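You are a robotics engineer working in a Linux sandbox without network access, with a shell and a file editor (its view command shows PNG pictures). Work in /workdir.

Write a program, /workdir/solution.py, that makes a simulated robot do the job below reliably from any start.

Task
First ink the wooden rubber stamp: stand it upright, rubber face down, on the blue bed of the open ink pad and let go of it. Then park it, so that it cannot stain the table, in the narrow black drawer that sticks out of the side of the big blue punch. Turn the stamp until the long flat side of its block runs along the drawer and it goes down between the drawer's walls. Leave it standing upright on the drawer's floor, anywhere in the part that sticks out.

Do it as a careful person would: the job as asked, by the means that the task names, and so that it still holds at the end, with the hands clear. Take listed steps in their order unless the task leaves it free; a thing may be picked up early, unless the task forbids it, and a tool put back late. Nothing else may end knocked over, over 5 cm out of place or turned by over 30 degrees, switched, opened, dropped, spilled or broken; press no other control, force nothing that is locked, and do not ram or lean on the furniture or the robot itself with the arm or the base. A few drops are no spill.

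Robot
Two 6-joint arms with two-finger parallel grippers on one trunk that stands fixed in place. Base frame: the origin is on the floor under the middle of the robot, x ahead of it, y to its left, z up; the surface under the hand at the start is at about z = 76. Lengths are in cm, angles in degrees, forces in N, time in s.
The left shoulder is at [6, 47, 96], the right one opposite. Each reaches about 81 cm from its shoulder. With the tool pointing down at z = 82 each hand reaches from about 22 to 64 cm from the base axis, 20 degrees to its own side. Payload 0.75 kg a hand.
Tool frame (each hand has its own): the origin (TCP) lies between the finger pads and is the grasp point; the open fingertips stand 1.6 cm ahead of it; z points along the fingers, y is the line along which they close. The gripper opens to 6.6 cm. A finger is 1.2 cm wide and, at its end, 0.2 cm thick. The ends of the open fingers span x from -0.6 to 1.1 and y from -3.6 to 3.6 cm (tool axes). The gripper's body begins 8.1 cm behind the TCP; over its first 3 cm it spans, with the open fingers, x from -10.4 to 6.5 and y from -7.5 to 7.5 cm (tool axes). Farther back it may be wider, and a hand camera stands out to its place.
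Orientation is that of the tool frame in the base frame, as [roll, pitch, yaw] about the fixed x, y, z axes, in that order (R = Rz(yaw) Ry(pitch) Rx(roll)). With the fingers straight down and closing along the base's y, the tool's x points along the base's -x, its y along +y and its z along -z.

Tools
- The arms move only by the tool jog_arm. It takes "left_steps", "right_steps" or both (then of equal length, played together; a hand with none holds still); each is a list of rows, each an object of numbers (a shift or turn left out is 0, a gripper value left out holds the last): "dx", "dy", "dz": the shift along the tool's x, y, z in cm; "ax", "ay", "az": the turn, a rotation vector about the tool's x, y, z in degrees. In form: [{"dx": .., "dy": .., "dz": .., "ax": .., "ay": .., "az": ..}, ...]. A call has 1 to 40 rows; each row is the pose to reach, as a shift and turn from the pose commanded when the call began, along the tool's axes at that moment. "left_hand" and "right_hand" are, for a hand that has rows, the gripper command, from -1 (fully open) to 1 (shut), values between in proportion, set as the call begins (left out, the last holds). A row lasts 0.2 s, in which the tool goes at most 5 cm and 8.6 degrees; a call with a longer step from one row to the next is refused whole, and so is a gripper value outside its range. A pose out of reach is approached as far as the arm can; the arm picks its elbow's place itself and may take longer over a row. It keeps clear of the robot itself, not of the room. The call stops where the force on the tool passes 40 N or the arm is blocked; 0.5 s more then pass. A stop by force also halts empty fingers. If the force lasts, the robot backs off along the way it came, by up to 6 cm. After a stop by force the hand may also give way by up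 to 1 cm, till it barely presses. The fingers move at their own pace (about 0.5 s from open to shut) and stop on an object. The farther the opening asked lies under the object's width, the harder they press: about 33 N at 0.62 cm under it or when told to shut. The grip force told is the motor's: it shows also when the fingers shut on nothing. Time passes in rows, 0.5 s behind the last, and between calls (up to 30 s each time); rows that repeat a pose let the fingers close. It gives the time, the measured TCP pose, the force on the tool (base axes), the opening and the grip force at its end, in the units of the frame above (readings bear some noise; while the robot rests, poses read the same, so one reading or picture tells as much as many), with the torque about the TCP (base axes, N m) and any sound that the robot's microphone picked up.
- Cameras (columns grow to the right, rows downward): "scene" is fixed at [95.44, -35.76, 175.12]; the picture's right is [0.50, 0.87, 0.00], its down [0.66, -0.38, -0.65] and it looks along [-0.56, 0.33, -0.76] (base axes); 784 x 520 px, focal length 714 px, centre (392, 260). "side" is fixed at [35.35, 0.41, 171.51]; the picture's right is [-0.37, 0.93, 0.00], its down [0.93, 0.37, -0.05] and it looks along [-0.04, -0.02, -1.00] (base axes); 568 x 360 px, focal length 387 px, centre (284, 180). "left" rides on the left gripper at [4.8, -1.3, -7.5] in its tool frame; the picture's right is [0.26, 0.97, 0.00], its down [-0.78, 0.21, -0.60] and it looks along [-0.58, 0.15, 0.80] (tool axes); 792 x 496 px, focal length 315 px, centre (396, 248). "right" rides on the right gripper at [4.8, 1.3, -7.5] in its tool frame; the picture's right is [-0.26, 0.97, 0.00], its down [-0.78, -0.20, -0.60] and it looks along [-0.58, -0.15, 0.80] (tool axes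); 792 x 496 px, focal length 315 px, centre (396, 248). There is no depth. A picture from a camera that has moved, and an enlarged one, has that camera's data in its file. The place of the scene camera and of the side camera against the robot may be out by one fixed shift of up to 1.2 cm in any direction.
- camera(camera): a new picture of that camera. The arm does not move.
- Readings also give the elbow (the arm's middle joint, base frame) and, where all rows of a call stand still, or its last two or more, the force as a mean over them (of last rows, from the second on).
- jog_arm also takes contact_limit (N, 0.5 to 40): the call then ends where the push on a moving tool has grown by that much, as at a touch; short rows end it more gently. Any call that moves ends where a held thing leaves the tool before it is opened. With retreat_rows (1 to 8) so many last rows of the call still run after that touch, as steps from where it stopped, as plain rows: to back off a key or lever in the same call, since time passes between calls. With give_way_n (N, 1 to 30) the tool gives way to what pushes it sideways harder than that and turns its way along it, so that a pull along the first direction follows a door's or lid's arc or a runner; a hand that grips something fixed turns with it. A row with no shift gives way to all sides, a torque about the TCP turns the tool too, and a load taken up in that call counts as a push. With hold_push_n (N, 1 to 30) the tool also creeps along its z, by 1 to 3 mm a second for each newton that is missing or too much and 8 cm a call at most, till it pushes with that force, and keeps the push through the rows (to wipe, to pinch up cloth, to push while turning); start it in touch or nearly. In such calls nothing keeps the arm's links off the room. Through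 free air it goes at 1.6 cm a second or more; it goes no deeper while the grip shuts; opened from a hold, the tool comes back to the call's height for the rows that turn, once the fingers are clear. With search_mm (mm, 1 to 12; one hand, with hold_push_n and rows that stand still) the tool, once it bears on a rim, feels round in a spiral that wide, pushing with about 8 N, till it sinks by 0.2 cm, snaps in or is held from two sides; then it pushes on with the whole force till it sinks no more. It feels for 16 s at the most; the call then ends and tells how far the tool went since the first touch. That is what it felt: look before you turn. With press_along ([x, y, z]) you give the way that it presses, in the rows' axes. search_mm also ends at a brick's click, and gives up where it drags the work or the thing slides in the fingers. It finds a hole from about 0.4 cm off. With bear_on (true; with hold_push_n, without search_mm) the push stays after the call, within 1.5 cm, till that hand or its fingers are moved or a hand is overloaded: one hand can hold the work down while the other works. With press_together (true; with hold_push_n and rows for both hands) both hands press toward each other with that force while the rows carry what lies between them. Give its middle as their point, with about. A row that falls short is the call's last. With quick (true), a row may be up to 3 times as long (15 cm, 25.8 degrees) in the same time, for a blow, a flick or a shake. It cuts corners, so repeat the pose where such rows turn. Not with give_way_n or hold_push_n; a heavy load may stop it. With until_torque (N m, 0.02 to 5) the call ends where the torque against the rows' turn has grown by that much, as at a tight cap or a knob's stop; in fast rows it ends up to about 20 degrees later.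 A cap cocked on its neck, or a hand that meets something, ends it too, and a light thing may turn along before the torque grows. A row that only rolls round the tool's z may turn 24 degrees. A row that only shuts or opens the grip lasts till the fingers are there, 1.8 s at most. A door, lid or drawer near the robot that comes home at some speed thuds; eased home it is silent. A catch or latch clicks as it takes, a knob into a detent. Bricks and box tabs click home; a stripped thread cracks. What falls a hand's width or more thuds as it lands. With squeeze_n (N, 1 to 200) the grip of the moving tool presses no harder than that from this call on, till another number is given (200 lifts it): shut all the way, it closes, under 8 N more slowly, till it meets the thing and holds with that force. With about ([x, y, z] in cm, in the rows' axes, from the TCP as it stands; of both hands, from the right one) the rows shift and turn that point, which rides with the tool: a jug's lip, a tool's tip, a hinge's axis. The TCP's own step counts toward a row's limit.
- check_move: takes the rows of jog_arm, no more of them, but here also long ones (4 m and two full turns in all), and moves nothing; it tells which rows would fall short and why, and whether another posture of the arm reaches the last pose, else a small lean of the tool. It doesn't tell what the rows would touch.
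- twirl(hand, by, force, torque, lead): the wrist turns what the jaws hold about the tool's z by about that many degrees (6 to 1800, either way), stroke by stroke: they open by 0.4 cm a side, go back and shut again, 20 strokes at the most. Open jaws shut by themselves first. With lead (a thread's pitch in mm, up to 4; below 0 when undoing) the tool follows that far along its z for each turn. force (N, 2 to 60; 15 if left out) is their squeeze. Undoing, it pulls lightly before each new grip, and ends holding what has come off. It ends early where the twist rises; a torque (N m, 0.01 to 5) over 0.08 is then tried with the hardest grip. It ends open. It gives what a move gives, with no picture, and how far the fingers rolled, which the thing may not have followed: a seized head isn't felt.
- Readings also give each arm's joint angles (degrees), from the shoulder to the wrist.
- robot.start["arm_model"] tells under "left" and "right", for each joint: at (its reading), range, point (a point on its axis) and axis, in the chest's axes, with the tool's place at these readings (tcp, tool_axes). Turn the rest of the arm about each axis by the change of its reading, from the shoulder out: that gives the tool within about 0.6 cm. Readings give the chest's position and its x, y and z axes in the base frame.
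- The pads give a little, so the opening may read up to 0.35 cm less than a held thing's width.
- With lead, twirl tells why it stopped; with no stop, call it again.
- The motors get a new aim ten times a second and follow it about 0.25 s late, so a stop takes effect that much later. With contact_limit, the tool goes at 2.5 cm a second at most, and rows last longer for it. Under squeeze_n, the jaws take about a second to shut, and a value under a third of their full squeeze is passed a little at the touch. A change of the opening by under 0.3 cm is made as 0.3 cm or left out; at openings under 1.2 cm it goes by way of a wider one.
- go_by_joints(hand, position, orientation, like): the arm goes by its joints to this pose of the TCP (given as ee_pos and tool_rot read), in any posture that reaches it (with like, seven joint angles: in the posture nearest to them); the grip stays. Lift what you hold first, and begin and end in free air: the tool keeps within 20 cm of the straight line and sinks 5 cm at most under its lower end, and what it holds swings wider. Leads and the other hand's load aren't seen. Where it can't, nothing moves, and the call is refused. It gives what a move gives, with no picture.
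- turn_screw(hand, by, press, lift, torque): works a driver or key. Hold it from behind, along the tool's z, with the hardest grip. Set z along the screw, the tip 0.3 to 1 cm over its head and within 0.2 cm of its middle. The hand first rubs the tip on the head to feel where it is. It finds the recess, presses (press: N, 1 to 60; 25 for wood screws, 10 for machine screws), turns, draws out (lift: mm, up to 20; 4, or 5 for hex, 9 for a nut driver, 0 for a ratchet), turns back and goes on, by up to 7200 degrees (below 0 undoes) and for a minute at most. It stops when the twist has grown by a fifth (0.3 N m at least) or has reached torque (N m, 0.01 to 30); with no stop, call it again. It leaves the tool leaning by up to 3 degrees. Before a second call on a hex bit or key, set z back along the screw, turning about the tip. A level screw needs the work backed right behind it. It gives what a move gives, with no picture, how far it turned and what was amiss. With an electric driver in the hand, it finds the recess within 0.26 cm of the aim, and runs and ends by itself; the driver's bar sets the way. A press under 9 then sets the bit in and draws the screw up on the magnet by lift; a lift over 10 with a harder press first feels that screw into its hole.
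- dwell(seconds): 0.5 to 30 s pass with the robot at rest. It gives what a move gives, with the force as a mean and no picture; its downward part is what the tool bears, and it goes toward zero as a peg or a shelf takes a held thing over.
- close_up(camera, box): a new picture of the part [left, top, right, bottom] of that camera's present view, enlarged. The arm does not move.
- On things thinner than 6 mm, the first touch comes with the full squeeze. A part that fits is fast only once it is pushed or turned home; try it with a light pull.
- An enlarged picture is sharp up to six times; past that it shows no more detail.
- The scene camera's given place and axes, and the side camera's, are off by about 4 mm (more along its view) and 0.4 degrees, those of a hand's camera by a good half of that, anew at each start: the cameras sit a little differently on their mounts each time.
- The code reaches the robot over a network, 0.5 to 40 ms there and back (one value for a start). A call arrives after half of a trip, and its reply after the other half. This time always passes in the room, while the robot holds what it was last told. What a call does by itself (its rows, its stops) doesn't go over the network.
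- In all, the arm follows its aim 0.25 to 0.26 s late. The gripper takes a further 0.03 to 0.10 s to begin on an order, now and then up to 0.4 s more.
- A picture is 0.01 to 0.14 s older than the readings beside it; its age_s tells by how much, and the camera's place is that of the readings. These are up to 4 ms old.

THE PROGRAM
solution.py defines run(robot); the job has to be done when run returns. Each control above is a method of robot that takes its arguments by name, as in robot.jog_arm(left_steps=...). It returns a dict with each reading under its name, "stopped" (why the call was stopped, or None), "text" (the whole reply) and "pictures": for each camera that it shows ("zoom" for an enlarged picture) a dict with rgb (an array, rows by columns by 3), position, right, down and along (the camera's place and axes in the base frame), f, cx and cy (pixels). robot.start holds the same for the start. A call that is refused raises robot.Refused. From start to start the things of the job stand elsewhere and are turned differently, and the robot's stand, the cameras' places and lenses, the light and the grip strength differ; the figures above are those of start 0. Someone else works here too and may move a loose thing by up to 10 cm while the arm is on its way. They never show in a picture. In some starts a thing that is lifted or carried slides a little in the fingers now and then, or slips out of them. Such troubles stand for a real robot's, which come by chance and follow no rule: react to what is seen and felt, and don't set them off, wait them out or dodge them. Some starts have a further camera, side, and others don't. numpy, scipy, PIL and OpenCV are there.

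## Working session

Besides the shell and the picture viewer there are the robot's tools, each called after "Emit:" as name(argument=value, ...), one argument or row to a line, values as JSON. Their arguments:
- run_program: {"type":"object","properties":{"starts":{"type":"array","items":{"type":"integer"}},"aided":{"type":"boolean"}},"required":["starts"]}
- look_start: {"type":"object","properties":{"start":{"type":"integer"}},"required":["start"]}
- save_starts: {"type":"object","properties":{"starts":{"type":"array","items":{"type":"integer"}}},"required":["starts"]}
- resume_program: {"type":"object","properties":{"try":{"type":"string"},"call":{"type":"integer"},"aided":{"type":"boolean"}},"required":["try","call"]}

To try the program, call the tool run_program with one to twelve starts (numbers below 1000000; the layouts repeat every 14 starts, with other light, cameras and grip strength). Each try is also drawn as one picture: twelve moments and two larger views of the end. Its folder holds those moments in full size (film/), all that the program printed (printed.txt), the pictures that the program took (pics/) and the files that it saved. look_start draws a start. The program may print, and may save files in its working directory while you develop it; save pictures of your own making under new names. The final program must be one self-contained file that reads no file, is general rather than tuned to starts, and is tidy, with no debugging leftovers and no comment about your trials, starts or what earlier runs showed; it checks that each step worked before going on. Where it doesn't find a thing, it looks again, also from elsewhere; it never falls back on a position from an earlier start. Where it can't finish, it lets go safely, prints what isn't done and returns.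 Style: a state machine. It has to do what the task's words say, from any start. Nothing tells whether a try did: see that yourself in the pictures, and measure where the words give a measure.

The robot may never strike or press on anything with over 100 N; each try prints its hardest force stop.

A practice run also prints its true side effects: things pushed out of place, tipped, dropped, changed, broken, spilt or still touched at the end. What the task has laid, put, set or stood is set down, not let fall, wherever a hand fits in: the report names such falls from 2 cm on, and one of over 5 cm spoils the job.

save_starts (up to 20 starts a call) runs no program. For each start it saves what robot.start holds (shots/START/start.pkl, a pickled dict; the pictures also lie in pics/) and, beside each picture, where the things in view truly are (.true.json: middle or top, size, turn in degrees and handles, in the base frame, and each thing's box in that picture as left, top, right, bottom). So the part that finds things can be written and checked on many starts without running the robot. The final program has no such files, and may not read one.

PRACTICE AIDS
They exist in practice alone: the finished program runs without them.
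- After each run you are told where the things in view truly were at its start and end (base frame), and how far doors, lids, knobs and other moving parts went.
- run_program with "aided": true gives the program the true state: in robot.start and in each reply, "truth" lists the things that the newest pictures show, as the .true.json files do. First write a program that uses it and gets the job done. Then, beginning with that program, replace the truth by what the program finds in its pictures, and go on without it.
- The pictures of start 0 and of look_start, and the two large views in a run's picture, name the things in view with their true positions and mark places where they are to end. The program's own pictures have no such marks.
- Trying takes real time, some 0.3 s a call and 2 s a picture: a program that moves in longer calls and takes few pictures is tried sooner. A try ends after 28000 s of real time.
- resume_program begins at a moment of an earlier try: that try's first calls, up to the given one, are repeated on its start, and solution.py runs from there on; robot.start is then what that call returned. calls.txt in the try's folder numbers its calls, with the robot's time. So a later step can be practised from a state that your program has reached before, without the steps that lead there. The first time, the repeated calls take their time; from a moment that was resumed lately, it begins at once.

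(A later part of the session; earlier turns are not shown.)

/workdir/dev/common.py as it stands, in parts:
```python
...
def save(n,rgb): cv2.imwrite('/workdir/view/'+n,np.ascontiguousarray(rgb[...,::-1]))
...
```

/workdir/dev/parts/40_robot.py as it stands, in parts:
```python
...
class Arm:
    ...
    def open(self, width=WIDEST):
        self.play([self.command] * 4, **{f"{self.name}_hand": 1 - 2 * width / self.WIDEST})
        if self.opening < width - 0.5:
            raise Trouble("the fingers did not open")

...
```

Emit:
run_program(
  starts=[5000,5001,5002,5003,5004,5005,5006,5007,5008,5009,5010,5011],
)

```text
start 5000: the program ran to its end; ended at 98 s after 81 calls; force stops 0; side effects: none; picture: runs/031_start5000/film.png
truly, at the start (base frame, cm): rubber stamp middle [39.0, -17.0, 79.9], turned -90.0 degrees; ink pad top [32.1, -0.7, 77.4], turned -136.0 degrees; punch drawer top [54.2, 13.4, 77.8], turned -90.0 degrees; sponge middle [31.0, -32.0, 77.6]; ink pad middle [34.6, -3.3, 76.8], turned -136.0 degrees; upper rubber roller middle [62.0, -23.0, 85.1], turned to -0.0 degrees (shut 0.0, open 360.0); lower rubber roller middle [62.0, -23.0, 80.7], turned to -0.0 degrees (shut 0.0, open 360.0); roller switch middle [69.9, -34.0, 87.9], turned to -13.0 degrees (shut -13.0, open 13.0); punch lever middle [60.0, 26.0, 101.9], turned to -0.0 degrees (shut 0.0, open 62.0); coil roller middle [64.0, -23.0, 81.6], turned -90.0 degrees; chad drawer middle [54.2, 11.9, 78.2], slid to 12.0 (shut 0.0, open 12.0); coil punch middle [50.0, 26.0, 81.6], turned -90.0 degrees
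truly, at the end (base frame, cm): rubber stamp middle [54.5, 1.6, 81.7], turned -90.0 degrees; ink pad top [32.1, -0.7, 77.4], turned -136.0 degrees; punch drawer top [54.2, 13.4, 77.8], turned -90.0 degrees; sponge middle [31.0, -32.0, 77.6]; shoe box middle [51.3, 67.2, 81.6], turned -93.0 degrees; binding coil middle [51.5, 65.2, 77.8], turned -93.0 degrees; punch lever middle [60.0, 26.0, 101.9], turned to -0.0 degrees (shut 0.0, open 62.0); coil punch middle [50.0, 26.0, 81.6], turned -90.0 degrees; binding coil middle [51.1, 69.5, 77.8], turned -93.0 degrees; binding coil middle [52.0, 73.8, 77.8], turned -93.0 degrees; upper rubber roller middle [62.0, -23.0, 85.1], turned to -0.0 degrees (shut 0.0, open 360.0); roller switch middle [69.9, -34.0, 87.9], turned to -13.0 degrees (shut -13.0, open 13.0); lower rubber roller middle [62.0, -23.0, 80.7], turned to -0.0 degrees (shut 0.0, open 360.0)
truly, parts that move: upper rubber roller turns from 0 (shut) to 360 (open) degrees: -0 at the start, -0 to -0 on the way, -0 at the end; lower rubber roller turns from 0 (shut) to 360 (open) degrees: -0 at the start, -0 to -0 on the way, -0 at the end; roller switch turns from -13 (shut) to 13 (open) degrees: -13 at the start, -13 to -13 on the way, -13 at the end; punch lever turns from 0 (shut) to 62 (open) degrees: -0 at the start, -0 to -0 on the way, -0 at the end; chad drawer slides from 0 (shut) to 120 (open) mm: 120 at the start, 120 to 120 on the way, 120 at the end

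start 5001: the program ran to its end; ended at 148 s after 81 calls; force stops 0; side effects: none; picture: runs/031_start5001/film.png
truly, at the start (base frame, cm): rubber stamp middle [39.0, -12.0, 79.9], turned -90.0 degrees; ink pad top [34.0, 2.7, 77.4], turned 89.0 degrees; punch drawer top [54.2, 18.4, 77.8], turned -90.0 degrees; chad drawer middle [54.2, 16.9, 78.2], slid to 12.0 (shut 0.0, open 12.0); ink pad middle [30.4, 2.8, 76.8], turned 89.0 degrees; coil punch middle [50.0, 31.0, 81.6], turned -90.0 degrees; punch lever middle [60.0, 31.0, 101.9], turned to -0.0 degrees (shut 0.0, open 62.0); sponge middle [31.0, -27.0, 77.6]; upper rubber roller middle [62.0, -18.0, 85.1], turned to -0.0 degrees (shut 0.0, open 360.0); lower rubber roller middle [62.0, -18.0, 80.7], turned to -0.0 degrees (shut 0.0, open 360.0); coil roller middle [64.0, -18.0, 81.6], turned -90.0 degrees; roller switch middle [69.9, -29.0, 87.9], turned to -13.0 degrees (shut -13.0, open 13.0)
truly, at the end (base frame, cm): rubber stamp middle [54.4, 6.4, 81.7], turned -90.0 degrees; ink pad top [34.0, 2.7, 77.4], turned 89.0 degrees; punch drawer top [54.2, 18.4, 77.8], turned -90.0 degrees; sponge middle [31.0, -27.0, 77.6]; punch lever middle [60.0, 31.0, 101.9], turned to -0.0 degrees (shut 0.0, open 62.0); coil punch middle [50.0, 31.0, 81.6], turned -90.0 degrees; chad drawer middle [54.2, 16.9, 78.2], slid to 12.0 (shut 0.0, open 12.0); roller switch middle [69.9, -29.0, 87.9], turned to -13.0 degrees (shut -13.0, open 13.0)
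truly, parts that move: chad drawer slides from 0 (shut) to 120 (open) mm: 120 at the start, 120 to 120 on the way, 120 at the end; punch lever turns from 0 (shut) to 62 (open) degrees: -0 at the start, -0 to -0 on the way, -0 at the end; upper rubber roller turns from 0 (shut) to 360 (open) degrees: -0 at the start, -0 to -0 on the way, -0 at the end; lower rubber roller turns from 0 (shut) to 360 (open) degrees: -0 at the start, -0 to -0 on the way, -0 at the end; roller switch turns from -13 (shut) to 13 (open) degrees: -13 at the start, -13 to -13 on the way, -13 at the end

start 5002: the program ran to its end; ended at 102 s after 77 calls; force stops 0; side effects: none; picture: runs/031_start5002/film.png
truly, at the start (base frame, cm): rubber stamp middle [39.0, -7.0, 79.9], turned -90.0 degrees; ink pad top [27.4, 7.0, 77.4], turned -165.0 degrees; punch drawer top [54.2, 23.4, 77.8], turned -90.0 degrees; chad drawer middle [54.2, 21.9, 78.2], slid to 12.0 (shut 0.0, open 12.0); coil punch middle [50.0, 36.0, 81.6], turned -90.0 degrees; punch lever middle [60.0, 36.0, 101.9], turned to -0.0 degrees (shut 0.0, open 62.0); sponge middle [31.0, -22.0, 77.6]; ink pad middle [28.4, 3.5, 76.8], turned -165.0 degrees; upper rubber roller middle [62.0, -13.0, 85.1], turned to -0.0 degrees (shut 0.0, open 360.0); lower rubber roller middle [62.0, -13.0, 80.7], turned to -0.0 degrees (shut 0.0, open 360.0); coil roller middle [64.0, -13.0, 81.6], turned -90.0 degrees; roller switch middle [70.0, -24.0, 87.9], turned to -13.0 degrees (shut -13.0, open 13.0)
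truly, at the end (base frame, cm): rubber stamp middle [54.2, 11.6, 81.7], turned -91.0 degrees; ink pad top [27.4, 7.0, 77.4], turned -165.0 degrees; punch drawer top [54.2, 23.4, 77.8], turned -90.0 degrees; punch lever middle [60.0, 36.0, 101.9], turned to -0.0 degrees (shut 0.0, open 62.0); coil punch middle [50.0, 36.0, 81.6], turned -90.0 degrees; sponge middle [31.0, -22.0, 77.6]; chad drawer middle [54.2, 21.9, 78.2], slid to 12.0 (shut 0.0, open 12.0); shoe box middle [51.3, 77.2, 81.6], turned -93.0 degrees
truly, parts that move: chad drawer slides from 0 (shut) to 120 (open) mm: 120 at the start, 120 to 120 on the way, 120 at the end; punch lever turns from 0 (shut) to 62 (open) degrees: -0 at the start, -0 to -0 on the way, -0 at the end; upper rubber roller turns from 0 (shut) to 360 (open) degrees: -0 at the start, -0 to -0 on the way, -0 at the end; lower rubber roller turns from 0 (shut) to 360 (open) degrees: -0 at the start, -0 to -0 on the way, -0 at the end; roller switch turns from -13 (shut) to 13 (open) degrees: -13 at the start, -13 to -13 on the way, -13 at the end

start 5003: the program ran to its end; ended at 91 s after 77 calls; force stops 0; side effects: none; picture: runs/031_start5003/film.png
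truly, at the start (base frame, cm): rubber stamp middle [44.0, -7.0, 79.9], turned -90.0 degrees; ink pad top [44.8, 10.0, 77.4], turned 109.0 degrees; punch drawer top [59.2, 23.4, 77.8], turned -90.0 degrees; ink pad middle [41.4, 8.8, 76.8], turned 109.0 degrees; sponge middle [36.0, -22.0, 77.6]; chad drawer middle [59.2, 21.9, 78.2], slid to 12.0 (shut 0.0, open 12.0); coil punch middle [55.0, 36.0, 81.6], turned -90.0 degrees; punch lever middle [65.0, 36.0, 101.9], turned to -0.0 degrees (shut 0.0, open 62.0); upper rubber roller middle [67.0, -13.0, 85.1], turned to -0.0 degrees (shut 0.0, open 360.0); lower rubber roller middle [67.0, -13.0, 80.7], turned to -0.0 degrees (shut 0.0, open 360.0); coil roller middle [69.0, -13.0, 81.6], turned -90.0 degrees
truly, at the end (base frame, cm): rubber stamp middle [59.8, 11.2, 81.7], turned -92.0 degrees; ink pad top [44.8, 10.0, 77.4], turned 109.0 degrees; punch drawer top [59.2, 23.4, 77.8], turned -90.0 degrees; sponge middle [36.0, -22.0, 77.6]; coil punch middle [55.0, 36.0, 81.6], turned -90.0 degrees; punch lever middle [65.0, 36.0, 101.9], turned to -0.0 degrees (shut 0.0, open 62.0); chad drawer middle [59.2, 21.9, 78.2], slid to 12.0 (shut 0.0, open 12.0); shoe box middle [56.3, 77.2, 81.6], turned -93.0 degrees
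truly, parts that move: chad drawer slides from 0 (shut) to 120 (open) mm: 120 at the start, 120 to 120 on the way, 120 at the end; punch lever turns from 0 (shut) to 62 (open) degrees: -0 at the start, -0 to -0 on the way, -0 at the end; upper rubber roller turns from 0 (shut) to 360 (open) degrees: -0 at the start, -0 to -0 on the way, -0 at the end; lower rubber roller turns from 0 (shut) to 360 (open) degrees: -0 at the start, -0 to -0 on the way, -0 at the end; roller switch turns from -13 (shut) to 13 (open) degrees: -13 at the start, -13 to -13 on the way, -13 at the end

start 5004: the program ran to its end; ended at 94 s after 77 calls; force stops 0; side effects: none; picture: runs/031_start5004/film.png
truly, at the start (base frame, cm): rubber stamp middle [22.6, -39.6, 79.9], turned -135.0 degrees; ink pad top [29.3, -22.1, 77.4], turned 147.0 degrees; punch drawer top [54.9, -28.8, 77.8], turned -135.0 degrees; upper rubber roller middle [34.6, -60.1, 85.1], turned to -0.0 degrees (shut 0.0, open 360.0); lower rubber roller middle [34.6, -60.1, 80.7], turned to -0.0 degrees (shut 0.0, open 360.0); coil roller middle [36.1, -61.5, 81.6], turned -135.0 degrees; ink pad middle [27.3, -25.2, 76.8], turned 147.0 degrees; roller switch middle [32.5, -73.5, 87.9], turned to -13.0 degrees (shut -13.0, open 13.0); chad drawer middle [53.8, -29.9, 78.2], slid to 12.0 (shut 0.0, open 12.0)
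truly, at the end (base frame, cm): rubber stamp middle [46.6, -36.9, 81.7], turned 46.0 degrees; ink pad top [29.3, -22.1, 77.4], turned 147.0 degrees; punch drawer top [54.9, -28.8, 77.8], turned -135.0 degrees; upper rubber roller middle [34.6, -60.1, 85.1], turned to -0.0 degrees (shut 0.0, open 360.0); lower rubber roller middle [34.6, -60.1, 80.7], turned to -0.0 degrees (shut 0.0, open 360.0); coil roller middle [36.1, -61.5, 81.6], turned -135.0 degrees; roller switch middle [32.5, -73.5, 87.9], turned to -13.0 degrees (shut -13.0, open 13.0); ink pad middle [27.3, -25.1, 76.8], turned 147.0 degrees; chad drawer middle [53.9, -29.8, 78.2], slid to 11.92 (shut 0.0, open 12.0); punch lever middle [67.9, -24.0, 101.9], turned to -0.0 degrees (shut 0.0, open 62.0); glue stick middle [67.9, -59.4, 80.8], turned -135.0 degrees
truly, parts that move: upper rubber roller turns from 0 (shut) to 360 (open) degrees: -0 at the start, -0 to -0 on the way, -0 at the end; lower rubber roller turns from 0 (shut) to 360 (open) degrees: -0 at the start, -0 to -0 on the way, -0 at the end; roller switch turns from -13 (shut) to 13 (open) degrees: -13 at the start, -13 to -13 on the way, -13 at the end; chad drawer slides from 0 (shut) to 120 (open) mm: 120 at the start, 119.2 to 120 on the way, 119.2 at the end; punch lever turns from 0 (shut) to 62 (open) degrees: -0 at the start, -0 to -0 on the way, -0 at the end

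start 5005: the program ran to its end; ended at 106 s after 78 calls; force stops 0; side effects: none; picture: runs/031_start5005/film.png
truly, at the start (base frame, cm): rubber stamp middle [39.0, -7.0, 79.9], turned -90.0 degrees; ink pad top [26.6, 2.0, 77.4], turned -3.0 degrees; punch drawer top [54.2, 23.4, 77.8], turned -90.0 degrees; sponge middle [31.0, -22.0, 77.6]; upper rubber roller middle [62.0, -13.0, 85.1], turned to -0.0 degrees (shut 0.0, open 360.0); lower rubber roller middle [62.0, -13.0, 80.7], turned to -0.0 degrees (shut 0.0, open 360.0); punch lever middle [60.0, 36.0, 101.9], turned to -0.0 degrees (shut 0.0, open 62.0); roller switch middle [70.0, -24.0, 87.9], turned to -13.0 degrees (shut -13.0, open 13.0); chad drawer middle [54.2, 21.9, 78.2], slid to 12.0 (shut 0.0, open 12.0); coil roller middle [64.0, -13.0, 81.6], turned -90.0 degrees; coil punch middle [50.0, 36.0, 81.6], turned -90.0 degrees; ink pad middle [26.8, 5.6, 76.8], turned -3.0 degrees
truly, at the end (base frame, cm): rubber stamp middle [54.4, 12.0, 81.7], turned 88.0 degrees; ink pad top [26.6, 2.0, 77.4], turned -3.0 degrees; punch drawer top [54.2, 23.4, 77.8], turned -90.0 degrees; punch lever middle [60.0, 36.0, 101.9], turned to -0.0 degrees (shut 0.0, open 62.0); coil punch middle [50.0, 36.0, 81.6], turned -90.0 degrees; sponge middle [31.0, -22.0, 77.6]; chad drawer middle [54.2, 21.9, 78.2], slid to 12.0 (shut 0.0, open 12.0)
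truly, parts that move: upper rubber roller turns from 0 (shut) to 360 (open) degrees: -0 at the start, -0 to -0 on the way, -0 at the end; lower rubber roller turns from 0 (shut) to 360 (open) degrees: -0 at the start, -0 to -0 on the way, -0 at the end; punch lever turns from 0 (shut) to 62 (open) degrees: -0 at the start, -0 to -0 on the way, -0 at the end; roller switch turns from -13 (shut) to 13 (open) degrees: -13 at the start, -13 to -13 on the way, -13 at the end; chad drawer slides from 0 (shut) to 120 (open) mm: 120 at the start, 120 to 120 on the way, 120 at the end

start 5006: the program ran to its end; ended at 88 s after 73 calls; force stops 0; side effects: none; picture: runs/031_start5006/film.png
truly, at the start (base frame, cm): rubber stamp middle [39.0, -7.0, 79.9], turned -90.0 degrees; ink pad top [40.0, 10.7, 77.4], turned -150.0 degrees; punch drawer top [54.2, 23.4, 77.8], turned -90.0 degrees; ink pad middle [41.8, 7.6, 76.8], turned -150.0 degrees; sponge middle [31.0, -22.0, 77.6]; chad drawer middle [54.2, 21.9, 78.2], slid to 12.0 (shut 0.0, open 12.0); punch lever middle [60.0, 36.0, 101.9], turned to -0.0 degrees (shut 0.0, open 62.0); coil punch middle [50.0, 36.0, 81.6], turned -90.0 degrees; upper rubber roller middle [62.0, -13.0, 85.1], turned to -0.0 degrees (shut 0.0, open 360.0); lower rubber roller middle [62.0, -13.0, 80.7], turned to -0.0 degrees (shut 0.0, open 360.0); coil roller middle [64.0, -13.0, 81.6], turned -90.0 degrees; roller switch middle [70.0, -24.0, 87.9], turned to -13.0 degrees (shut -13.0, open 13.0)
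truly, at the end (base frame, cm): rubber stamp middle [54.4, 11.3, 81.7], turned -91.0 degrees; ink pad top [40.0, 10.7, 77.4], turned -150.0 degrees; punch drawer top [54.2, 23.4, 77.8], turned -90.0 degrees; coil punch middle [50.0, 36.0, 81.6], turned -90.0 degrees; punch lever middle [60.0, 36.0, 101.9], turned to -0.0 degrees (shut 0.0, open 62.0); sponge middle [31.0, -22.0, 77.6]; chad drawer middle [54.2, 21.9, 78.2], slid to 12.0 (shut 0.0, open 12.0); shoe box middle [51.3, 77.2, 81.6], turned -93.0 degrees
truly, parts that move: chad drawer slides from 0 (shut) to 120 (open) mm: 120 at the start, 120 to 120 on the way, 120 at the end; punch lever turns from 0 (shut) to 62 (open) degrees: -0 at the start, -0 to -0 on the way, -0 at the end; upper rubber roller turns from 0 (shut) to 360 (open) degrees: -0 at the start, -0 to -0 on the way, -0 at the end; lower rubber roller turns from 0 (shut) to 360 (open) degrees: -0 at the start, -0 to -0 on the way, -0 at the end; roller switch turns from -13 (shut) to 13 (open) degrees: -13 at the start, -13 to -13 on the way, -13 at the end

start 5007: the program ran to its end; ended at 99 s after 77 calls; force stops 0; side effects: none; picture: runs/031_start5007/film.png
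truly, at the start (base frame, cm): rubber stamp middle [39.0, -12.0, 79.9], turned -90.0 degrees; ink pad top [31.9, -0.3, 77.4], turned 51.0 degrees; punch drawer top [54.2, 18.4, 77.8], turned -90.0 degrees; sponge middle [31.0, -27.0, 77.6]; ink pad middle [29.1, 2.0, 76.8], turned 51.0 degrees; upper rubber roller middle [62.0, -18.0, 85.1], turned to -0.0 degrees (shut 0.0, open 360.0); lower rubber roller middle [62.0, -18.0, 80.7], turned to -0.0 degrees (shut 0.0, open 360.0); chad drawer middle [54.2, 16.9, 78.2], slid to 12.0 (shut 0.0, open 12.0); roller switch middle [70.0, -29.0, 87.9], turned to -13.0 degrees (shut -13.0, open 13.0); coil roller middle [64.0, -18.0, 81.6], turned -90.0 degrees; punch lever middle [60.0, 31.0, 101.9], turned to -0.0 degrees (shut 0.0, open 62.0); coil punch middle [50.0, 31.0, 81.6], turned -90.0 degrees
truly, at the end (base frame, cm): rubber stamp middle [54.0, 6.2, 81.7], turned -91.0 degrees; ink pad top [31.9, -0.3, 77.4], turned 51.0 degrees; punch drawer top [54.2, 18.4, 77.8], turned -90.0 degrees; sponge middle [31.0, -27.0, 77.6]; punch lever middle [60.0, 31.0, 101.9], turned to -0.0 degrees (shut 0.0, open 62.0); coil punch middle [50.0, 31.0, 81.6], turned -90.0 degrees; binding coil middle [51.5, 70.2, 77.8], turned -93.0 degrees; shoe box middle [51.3, 72.2, 81.6], turned -93.0 degrees; binding coil middle [51.1, 74.5, 77.8], turned -93.0 degrees; chad drawer middle [54.2, 16.9, 78.2], slid to 12.0 (shut 0.0, open 12.0); binding coil middle [51.9, 78.8, 77.8], turned -93.0 degrees
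truly, parts that move: upper rubber roller turns from 0 (shut) to 360 (open) degrees: -0 at the start, -0 to -0 on the way, -0 at the end; lower rubber roller turns from 0 (shut) to 360 (open) degrees: -0 at the start, -0 to -0 on the way, -0 at the end; chad drawer slides from 0 (shut) to 120 (open) mm: 120 at the start, 120 to 120 on the way, 120 at the end; roller switch turns from -13 (shut) to 13 (open) degrees: -13 at the start, -13 to -13 on the way, -13 at the end; punch lever turns from 0 (shut) to 62 (open) degrees: -0 at the start, -0 to -0 on the way, -0 at the end

start 5008: the program ran to its end; ended at 94 s after 73 calls; force stops 0; side effects: none; picture: runs/031_start5008/film.png
truly, at the start (base frame, cm): rubber stamp middle [44.0, -12.0, 79.9], turned -90.0 degrees; ink pad top [47.6, 5.2, 77.4], turned 108.0 degrees; punch drawer top [59.2, 18.4, 77.8], turned -90.0 degrees; ink pad middle [44.1, 4.1, 76.8], turned 108.0 degrees; chad drawer middle [59.2, 16.9, 78.2], slid to 12.0 (shut 0.0, open 12.0); coil punch middle [55.0, 31.0, 81.6], turned -90.0 degrees; punch lever middle [65.0, 31.0, 101.9], turned to -0.0 degrees (shut 0.0, open 62.0); sponge middle [36.0, -27.0, 77.6]; upper rubber roller middle [67.0, -18.0, 85.1], turned to -0.0 degrees (shut 0.0, open 360.0); lower rubber roller middle [67.0, -18.0, 80.7], turned to -0.0 degrees (shut 0.0, open 360.0)
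truly, at the end (base frame, cm): rubber stamp middle [59.5, 6.5, 81.7], turned -92.0 degrees; ink pad top [47.6, 5.2, 77.4], turned 108.0 degrees; punch drawer top [59.2, 18.4, 77.8], turned -90.0 degrees; sponge middle [36.0, -27.0, 77.6]; coil punch middle [55.0, 31.0, 81.6], turned -90.0 degrees; punch lever middle [65.0, 31.0, 101.9], turned to -0.0 degrees (shut 0.0, open 62.0); shoe box middle [56.3, 72.2, 81.6], turned -93.0 degrees
truly, parts that move: chad drawer slides from 0 (shut) to 120 (open) mm: 120 at the start, 120 to 120 on the way, 120 at the end; punch lever turns from 0 (shut) to 62 (open) degrees: -0 at the start, -0 to -0 on the way, -0 at the end; upper rubber roller turns from 0 (shut) to 360 (open) degrees: -0 at the start, -0 to -0 on the way, -0 at the end; lower rubber roller turns from 0 (shut) to 360 (open) degrees: -0 at the start, -0 to -0 on the way, -0 at the end; roller switch turns from -13 (shut) to 13 (open) degrees: -13 at the start, -13 to -13 on the way, -13 at the end

start 5009: the program ran to its end; ended at 94 s after 69 calls; force stops 0; side effects: none; picture: runs/031_start5009/film.png
truly, at the start (base frame, cm): rubber stamp middle [39.0, -12.0, 79.9], turned -90.0 degrees; ink pad top [32.2, -1.3, 77.4], turned 28.0 degrees; punch drawer top [54.2, 18.4, 77.8], turned -90.0 degrees; sponge middle [31.0, -27.0, 77.6]; upper rubber roller middle [62.0, -18.0, 85.1], turned to -0.0 degrees (shut 0.0, open 360.0); ink pad middle [30.5, 1.9, 76.8], turned 28.0 degrees; lower rubber roller middle [62.0, -18.0, 80.7], turned to -0.0 degrees (shut 0.0, open 360.0); chad drawer middle [54.2, 16.9, 78.2], slid to 12.0 (shut 0.0, open 12.0); punch lever middle [60.0, 31.0, 101.9], turned to -0.0 degrees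 (shut 0.0, open 62.0); coil roller middle [64.0, -18.0, 81.6], turned -90.0 degrees; coil punch middle [50.0, 31.0, 81.6], turned -90.0 degrees; roller switch middle [69.9, -29.0, 87.9], turned to -13.0 degrees (shut -13.0, open 13.0)
truly, at the end (base frame, cm): rubber stamp middle [54.4, 6.7, 81.7], turned -91.0 degrees; ink pad top [32.2, -1.3, 77.4], turned 28.0 degrees; punch drawer top [54.2, 18.4, 77.8], turned -90.0 degrees; sponge middle [31.0, -27.0, 77.6]; punch lever middle [60.0, 31.0, 101.9], turned to -0.0 degrees (shut 0.0, open 62.0); coil punch middle [50.0, 31.0, 81.6], turned -90.0 degrees; binding coil middle [51.5, 70.2, 77.8], turned -93.0 degrees; shoe box middle [51.3, 72.2, 81.6], turned -93.0 degrees; binding coil middle [51.1, 74.5, 77.8], turned -93.0 degrees; chad drawer middle [54.2, 16.9, 78.2], slid to 12.0 (shut 0.0, open 12.0); binding coil middle [52.0, 78.8, 77.8], turned -93.0 degrees; roller switch middle [69.9, -29.0, 87.9], turned to -13.0 degrees (shut -13.0, open 13.0)
truly, parts that move: upper rubber roller turns from 0 (shut) to 360 (open) degrees: -0 at the start, -0 to -0 on the way, -0 at the end; lower rubber roller turns from 0 (shut) to 360 (open) degrees: -0 at the start, -0 to -0 on the way, -0 at the end; chad drawer slides from 0 (shut) to 120 (open) mm: 120 at the start, 120 to 120 on the way, 120 at the end; punch lever turns from 0 (shut) to 62 (open) degrees: -0 at the start, -0 to -0 on the way, -0 at the end; roller switch turns from -13 (shut) to 13 (open) degrees: -13 at the start, -13 to -13 on the way, -13 at the end

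start 5010: the program ran to its end; ended at 101 s after 75 calls; force stops 0; side effects: none; picture: runs/031_start5010/film.png
truly, at the start (base frame, cm): rubber stamp middle [39.0, -12.0, 79.9], turned -90.0 degrees; ink pad top [31.6, 4.0, 77.4], turned 176.0 degrees; punch drawer top [54.2, 18.4, 77.8], turned -90.0 degrees; punch lever middle [60.0, 31.0, 101.9], turned to -0.0 degrees (shut 0.0, open 62.0); sponge middle [31.0, -27.0, 77.6]; coil punch middle [50.0, 31.0, 81.6], turned -90.0 degrees; chad drawer middle [54.2, 16.9, 78.2], slid to 12.0 (shut 0.0, open 12.0); ink pad middle [31.4, 0.4, 76.8], turned 176.0 degrees; upper rubber roller middle [62.0, -18.0, 85.1], turned to -0.0 degrees (shut 0.0, open 360.0); lower rubber roller middle [62.0, -18.0, 80.7], turned to -0.0 degrees (shut 0.0, open 360.0); coil roller middle [64.0, -18.0, 81.6], turned -90.0 degrees; roller switch middle [69.9, -29.0, 87.9], turned to -13.0 degrees (shut -13.0, open 13.0)
truly, at the end (base frame, cm): rubber stamp middle [54.4, 6.5, 81.7], turned 92.0 degrees; ink pad top [31.6, 4.0, 77.4], turned 176.0 degrees; punch drawer top [54.2, 18.4, 77.8], turned -90.0 degrees; sponge middle [31.0, -27.0, 77.6]; punch lever middle [60.0, 31.0, 101.9], turned to -0.0 degrees (shut 0.0, open 62.0); coil punch middle [50.0, 31.0, 81.6], turned -90.0 degrees; chad drawer middle [54.2, 16.9, 78.2], slid to 12.0 (shut 0.0, open 12.0); roller switch middle [69.9, -29.0, 87.9], turned to -13.0 degrees (shut -13.0, open 13.0)
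truly, parts that move: punch lever turns from 0 (shut) to 62 (open) degrees: -0 at the start, -0 to -0 on the way, -0 at the end; chad drawer slides from 0 (shut) to 120 (open) mm: 120 at the start, 120 to 120 on the way, 120 at the end; upper rubber roller turns from 0 (shut) to 360 (open) degrees: -0 at the start, -0 to -0 on the way, -0 at the end; lower rubber roller turns from 0 (shut) to 360 (open) degrees: -0 at the start, -0 to -0 on the way, -0 at the end; roller switch turns from -13 (shut) to 13 (open) degrees: -13 at the start, -13 to -13 on the way, -13 at the end

start 5011: the program ran to its end; ended at 102 s after 74 calls; force stops 0; side effects: none; picture: runs/031_start5011/film.png
truly, at the start (base frame, cm): rubber stamp middle [39.0, -7.0, 79.9], turned -90.0 degrees; ink pad top [32.0, 9.7, 77.4], turned -113.0 degrees; punch drawer top [54.2, 23.4, 77.8], turned -90.0 degrees; punch lever middle [60.0, 36.0, 101.9], turned to -0.0 degrees (shut 0.0, open 62.0); chad drawer middle [54.2, 21.9, 78.2], slid to 12.0 (shut 0.0, open 12.0); coil punch middle [50.0, 36.0, 81.6], turned -90.0 degrees; ink pad middle [35.3, 8.3, 76.8], turned -113.0 degrees; sponge middle [31.0, -22.0, 77.6]; upper rubber roller middle [62.0, -13.0, 85.1], turned to -0.0 degrees (shut 0.0, open 360.0); lower rubber roller middle [62.0, -13.0, 80.7], turned to -0.0 degrees (shut 0.0, open 360.0)
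truly, at the end (base frame, cm): rubber stamp middle [54.2, 11.5, 81.7], turned -91.0 degrees; ink pad top [32.0, 9.7, 77.4], turned -113.0 degrees; punch drawer top [54.2, 23.4, 77.8], turned -90.0 degrees; punch lever middle [60.0, 36.0, 101.9], turned to -0.0 degrees (shut 0.0, open 62.0); coil punch middle [50.0, 36.0, 81.6], turned -90.0 degrees; sponge middle [31.0, -22.0, 77.6]; chad drawer middle [54.2, 21.9, 78.2], slid to 12.0 (shut 0.0, open 12.0)
truly, parts that move: punch lever turns from 0 (shut) to 62 (open) degrees: -0 at the start, -0 to -0 on the way, -0 at the end; chad drawer slides from 0 (shut) to 120 (open) mm: 120 at the start, 120 to 120 on the way, 120 at the end; upper rubber roller turns from 0 (shut) to 360 (open) degrees: -0 at the start, -0 to -0 on the way, -0 at the end; lower rubber roller turns from 0 (shut) to 360 (open) degrees: -0 at the start, -0 to -0 on the way, -0 at the end; roller switch turns from -13 (shut) to 13 (open) degrees: -13 at the start, -13 to -13 on the way, -13 at the end
```

```bash
cd /workdir/runs/031_start5001; ls . pics film | head -80; cut -c1-130 calls.txt | head -90
```

```text
.:
calls.txt
film
film.png
pics
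printed.txt
solution.py

film:
00_0s.png
01_13s.png
02_22s.png
03_34s.png
04_51s.png
05_65s.png
06_82s.png
07_97s.png
08_110s.png
09_122s.png
10_137s.png
11_148s.png

pics:
000_left.json
000_left.png
000_right.json
000_right.png
000_scene.json
000_scene.png
000_side.json
000_side.png
001_scene.json
001_scene.png
002_side.json
002_side.png
006_scene.json
006_scene.png
007_zoom.json
007_zoom.png
009_zoom.json
009_zoom.png
011_zoom.json
011_zoom.png
013_zoom.json
013_zoom.png
014_zoom.json
014_zoom.png
016_side.json
016_side.png
021_right.json
021_right.png
024_right.json
024_right.png
028_right.json
028_right.png
030_right.json
030_right.png
031_right.json
031_right.png
035_right.json
035_right.png
037_right.json
037_right.png
051_right.json
051_right.png
055_right.json
055_right.png
061_left.json
061_left.png
063_left.json
063_left.png
065_left.json
065_left.png
068_left.json
068_left.png
069_left.json
069_left.png
073_left.json
073_left.png
075_left.json
1 0.1 s camera
2 4.9 s camera
3 12.8 s jog_arm
4 16.0 s jog_arm
5 16.0 s camera
6 21.5 s close_up
7 27.9 s close_up
8 34.1 s close_up
9 38.4 s close_up
10 44.5 s close_up
11 51.1 s camera
12 59.2 s jog_arm
13 60.5 s jog_arm
14 60.5 s camera
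15 62.6 s jog_arm
16 63.4 s jog_arm
17 63.4 s camera
18 65.4 s jog_arm
19 66.1 s jog_arm
20 66.2 s camera
21 69.1 s jog_arm
22 69.1 s camera
23 69.4 s camera
24 71.3 s jog_arm
25 73.9 s jog_arm
26 73.9 s camera
27 76.1 s jog_arm
28 76.2 s camera
29 77.1 s jog_arm
30 77.9 s jog_arm
31 78.6 s jog_arm
32 79.3 s jog_arm
33 80.1 s jog_arm
34 80.8 s jog_arm
35 81.5 s jog_arm
36 82.3 s jog_arm
37 83.0 s jog_arm
38 83.8 s jog_arm
39 84.5 s jog_arm
40 84.5 s camera
41 87.1 s jog_arm
42 89.7 s jog_arm
43 89.7 s camera
44 96.6 s jog_arm
45 100.9 s jog_arm
46 102.3 s jog_arm
47 102.3 s camera
48 104.5 s jog_arm
49 104.5 s camera
50 106.5 s jog_arm
51 106.5 s camera
52 109.6 s jog_arm
53 109.6 s camera
54 109.9 s camera
55 111.4 s jog_arm
56 115.4 s jog_arm
57 115.4 s camera
58 119.1 s jog_arm
59 119.1 s camera
60 121.3 s jog_arm
61 122.0 s jog_arm
62 122.7 s jog_arm
63 123.7 s jog_arm
64 124.4 s jog_arm
65 125.2 s jog_arm
66 125.9 s jog_arm
67 126.6 s jog_arm
68 127.4 s jog_arm
69 128.1 s jog_arm
70 128.8 s jog_arm
71 129.6 s jog_arm
72 130.3 s jog_arm
73 131.1 s jog_arm
74 131.8 s jog_arm
75 131.8 s camera
76 134.0 s jog_arm
77 136.6 s jog_arm
78 136.6 s camera
79 142.8 s jog_arm
80 142.8 s camera
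81 148.4 s camera
```

View /workdir/runs/031_start5001/film.png

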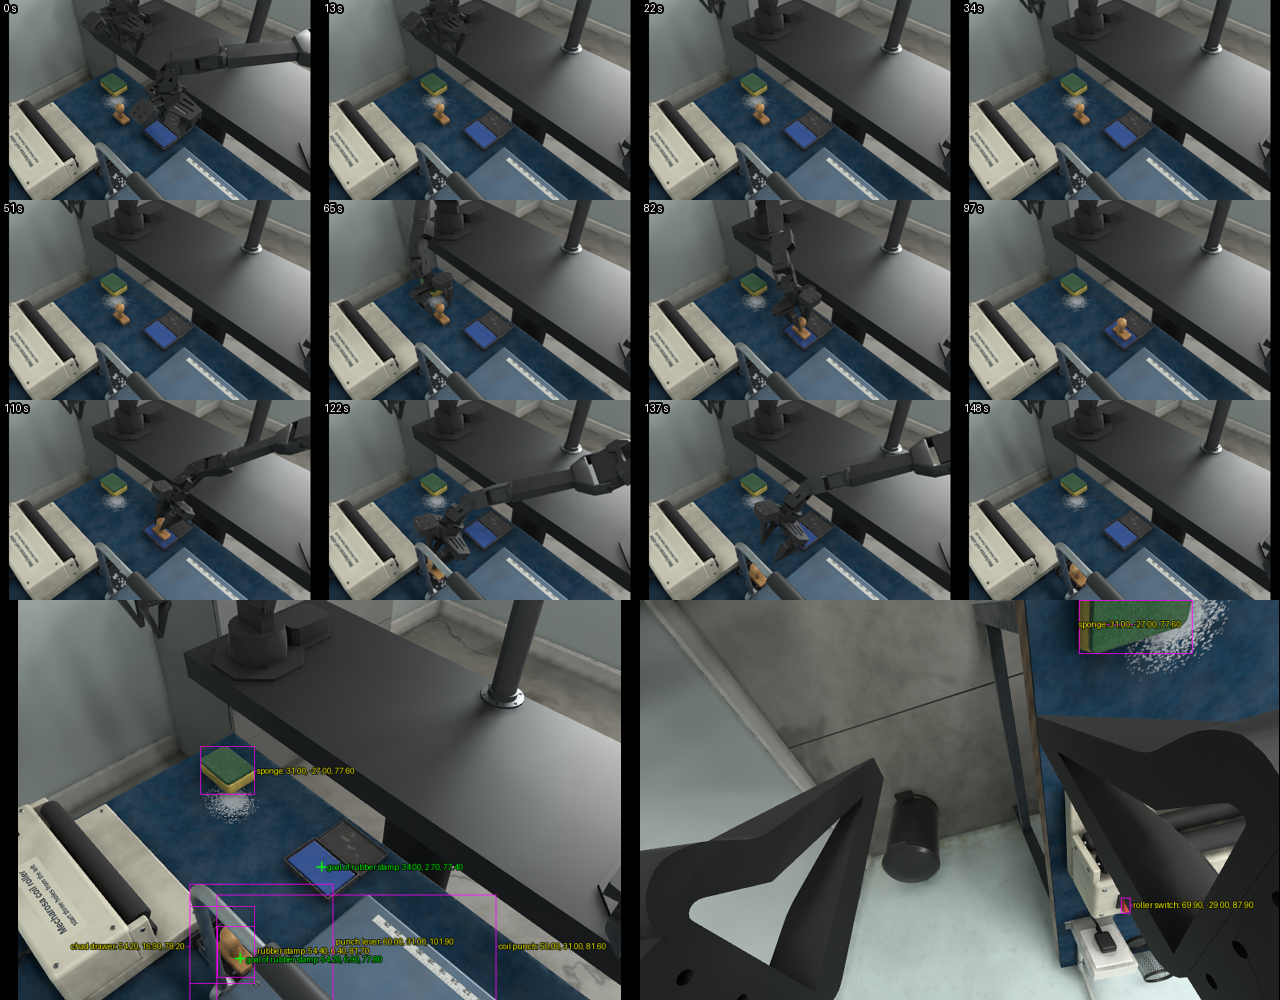

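```bash
cd /workdir/dev; cat > sheet.py <<'EOF'
import sys,glob,re,os
from PIL import Image,ImageDraw
runs=sorted(glob.glob('/workdir/runs/%s_*'%sys.argv[1])); W,H=330,207
cells=[]
for r in runs:
    calls=[l.split()[3] for l in open(r+'/calls.txt')]
    s=''.join({'jog_arm':'j','camera':'c','close_up':'z'}[c] for c in calls)
    pics=[p for p in sorted(glob.glob(r+'/pics/*.png')) if not os.path.basename(p).startswith('000')]
    idx=[len(s[:m.end()].replace('j',''))-1 for m in re.finditer(r'j{5,}cjjc',s)]
    print(os.path.basename(r),len(idx),s, open(r+'/printed.txt').read().strip()[:100])
    for i in (idx[0],idx[-1]) if idx else ():
        im=Image.open(pics[i]).convert('RGB').resize((W,H)); ImageDraw.Draw(im).text((3,3),r.split('start')[1],fill=(255,255,0)); cells.append(im)
n=4; out=Image.new('RGB',(W*n,H*((len(cells)+n-1)//n)))
for k,c in enumerate(cells): out.paste(c,(W*(k%n),H*(k//n)))
out.save('/workdir/view/sheet_%s.png'%sys.argv[1])
EOF
python3 sheet.py 031
```

```text
031_start5000 2 cjjjcjjjcjjcjccjjcjjcjcjjjjjjjjjjjcjjcjjcjjcjjjcjccjjcjcjcjjjjjjjjjjjjjjjjcjjcjcc 
031_start5001 2 ccjjczzzzzcjjcjjcjjcjccjjcjcjjjjjjjjjjjcjjcjjjcjcjcjccjjcjcjjjjjjjjjjjjjjjcjjcjcc 
031_start5002 2 cjjjcjcjjcjccjjjcjcjjcjjjjjjjjjjjcjjcjjjcjjjcjjcjccjjcjcjjjjjjjjjjjjjjcjjcjcc 
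031_start5003 2 cjjjcjjcjcjccjjjcjcjjjjjjjjjjjcjjcjjcjjcjjjjcjccjjcjcjcjjjjjjjjjjjjjjjcjjcjcc 
031_start5004 2 cjjcjjjcjjcjccjjcjjcjjjjjjjjjjjjcjjcjjcjjcjcjccjjcjcjcjjjjjjjjjjjjjjjjcjjcjcc 
031_start5005 2 ccjjjcjjcjjcjccjjjcjjcjjjjjjjjjjjjcjjcjjjcjjjcjjcjccjjcjcjjjjjjjjjjjjjjcjjcjcc 
031_start5006 2 cjjjcjcjcjccjjjcjjcjjjjjjjjjjjjcjjcjjcjjcjjcjccjjcjcjjjjjjjjjjjjjjcjjcjcc 
031_start5007 2 cjjjcjjcjjjcjccjjcjcjjjjjjjjjjjcjjcjjjcjcjjjcjccjjcjcjjcjjjjjjjjjjjjjjcjjcjcc 
031_start5008 2 cjjjcjjcjcjccjjcjcjjjjjjjjjjjcjjcjjjcjcjcjccjjjcjcjjjjjjjjjjjjjjjjcjjcjcc 
031_start5009 2 cjjjcjjcjcjccjjcjcjjjjjjjjjjcjjcjjjcjcjcjccjjcjcjjjjjjjjjjjjjjcjjcjcc 
031_start5010 2 cjjjcjcjcjccjjjcjcjjjjjjjjjjcjjcjjjcjcjcjjcjccjjcjcjcjjjjjjjjjjjjjjjcjjcjcc 
031_start5011 2 ccjjjcjjcjjcjccjjcjcjcjjjjjjjjjjcjjcjjjcjcjcjccjjcjcjjjjjjjjjjjjjjjcjjcjcc 
```

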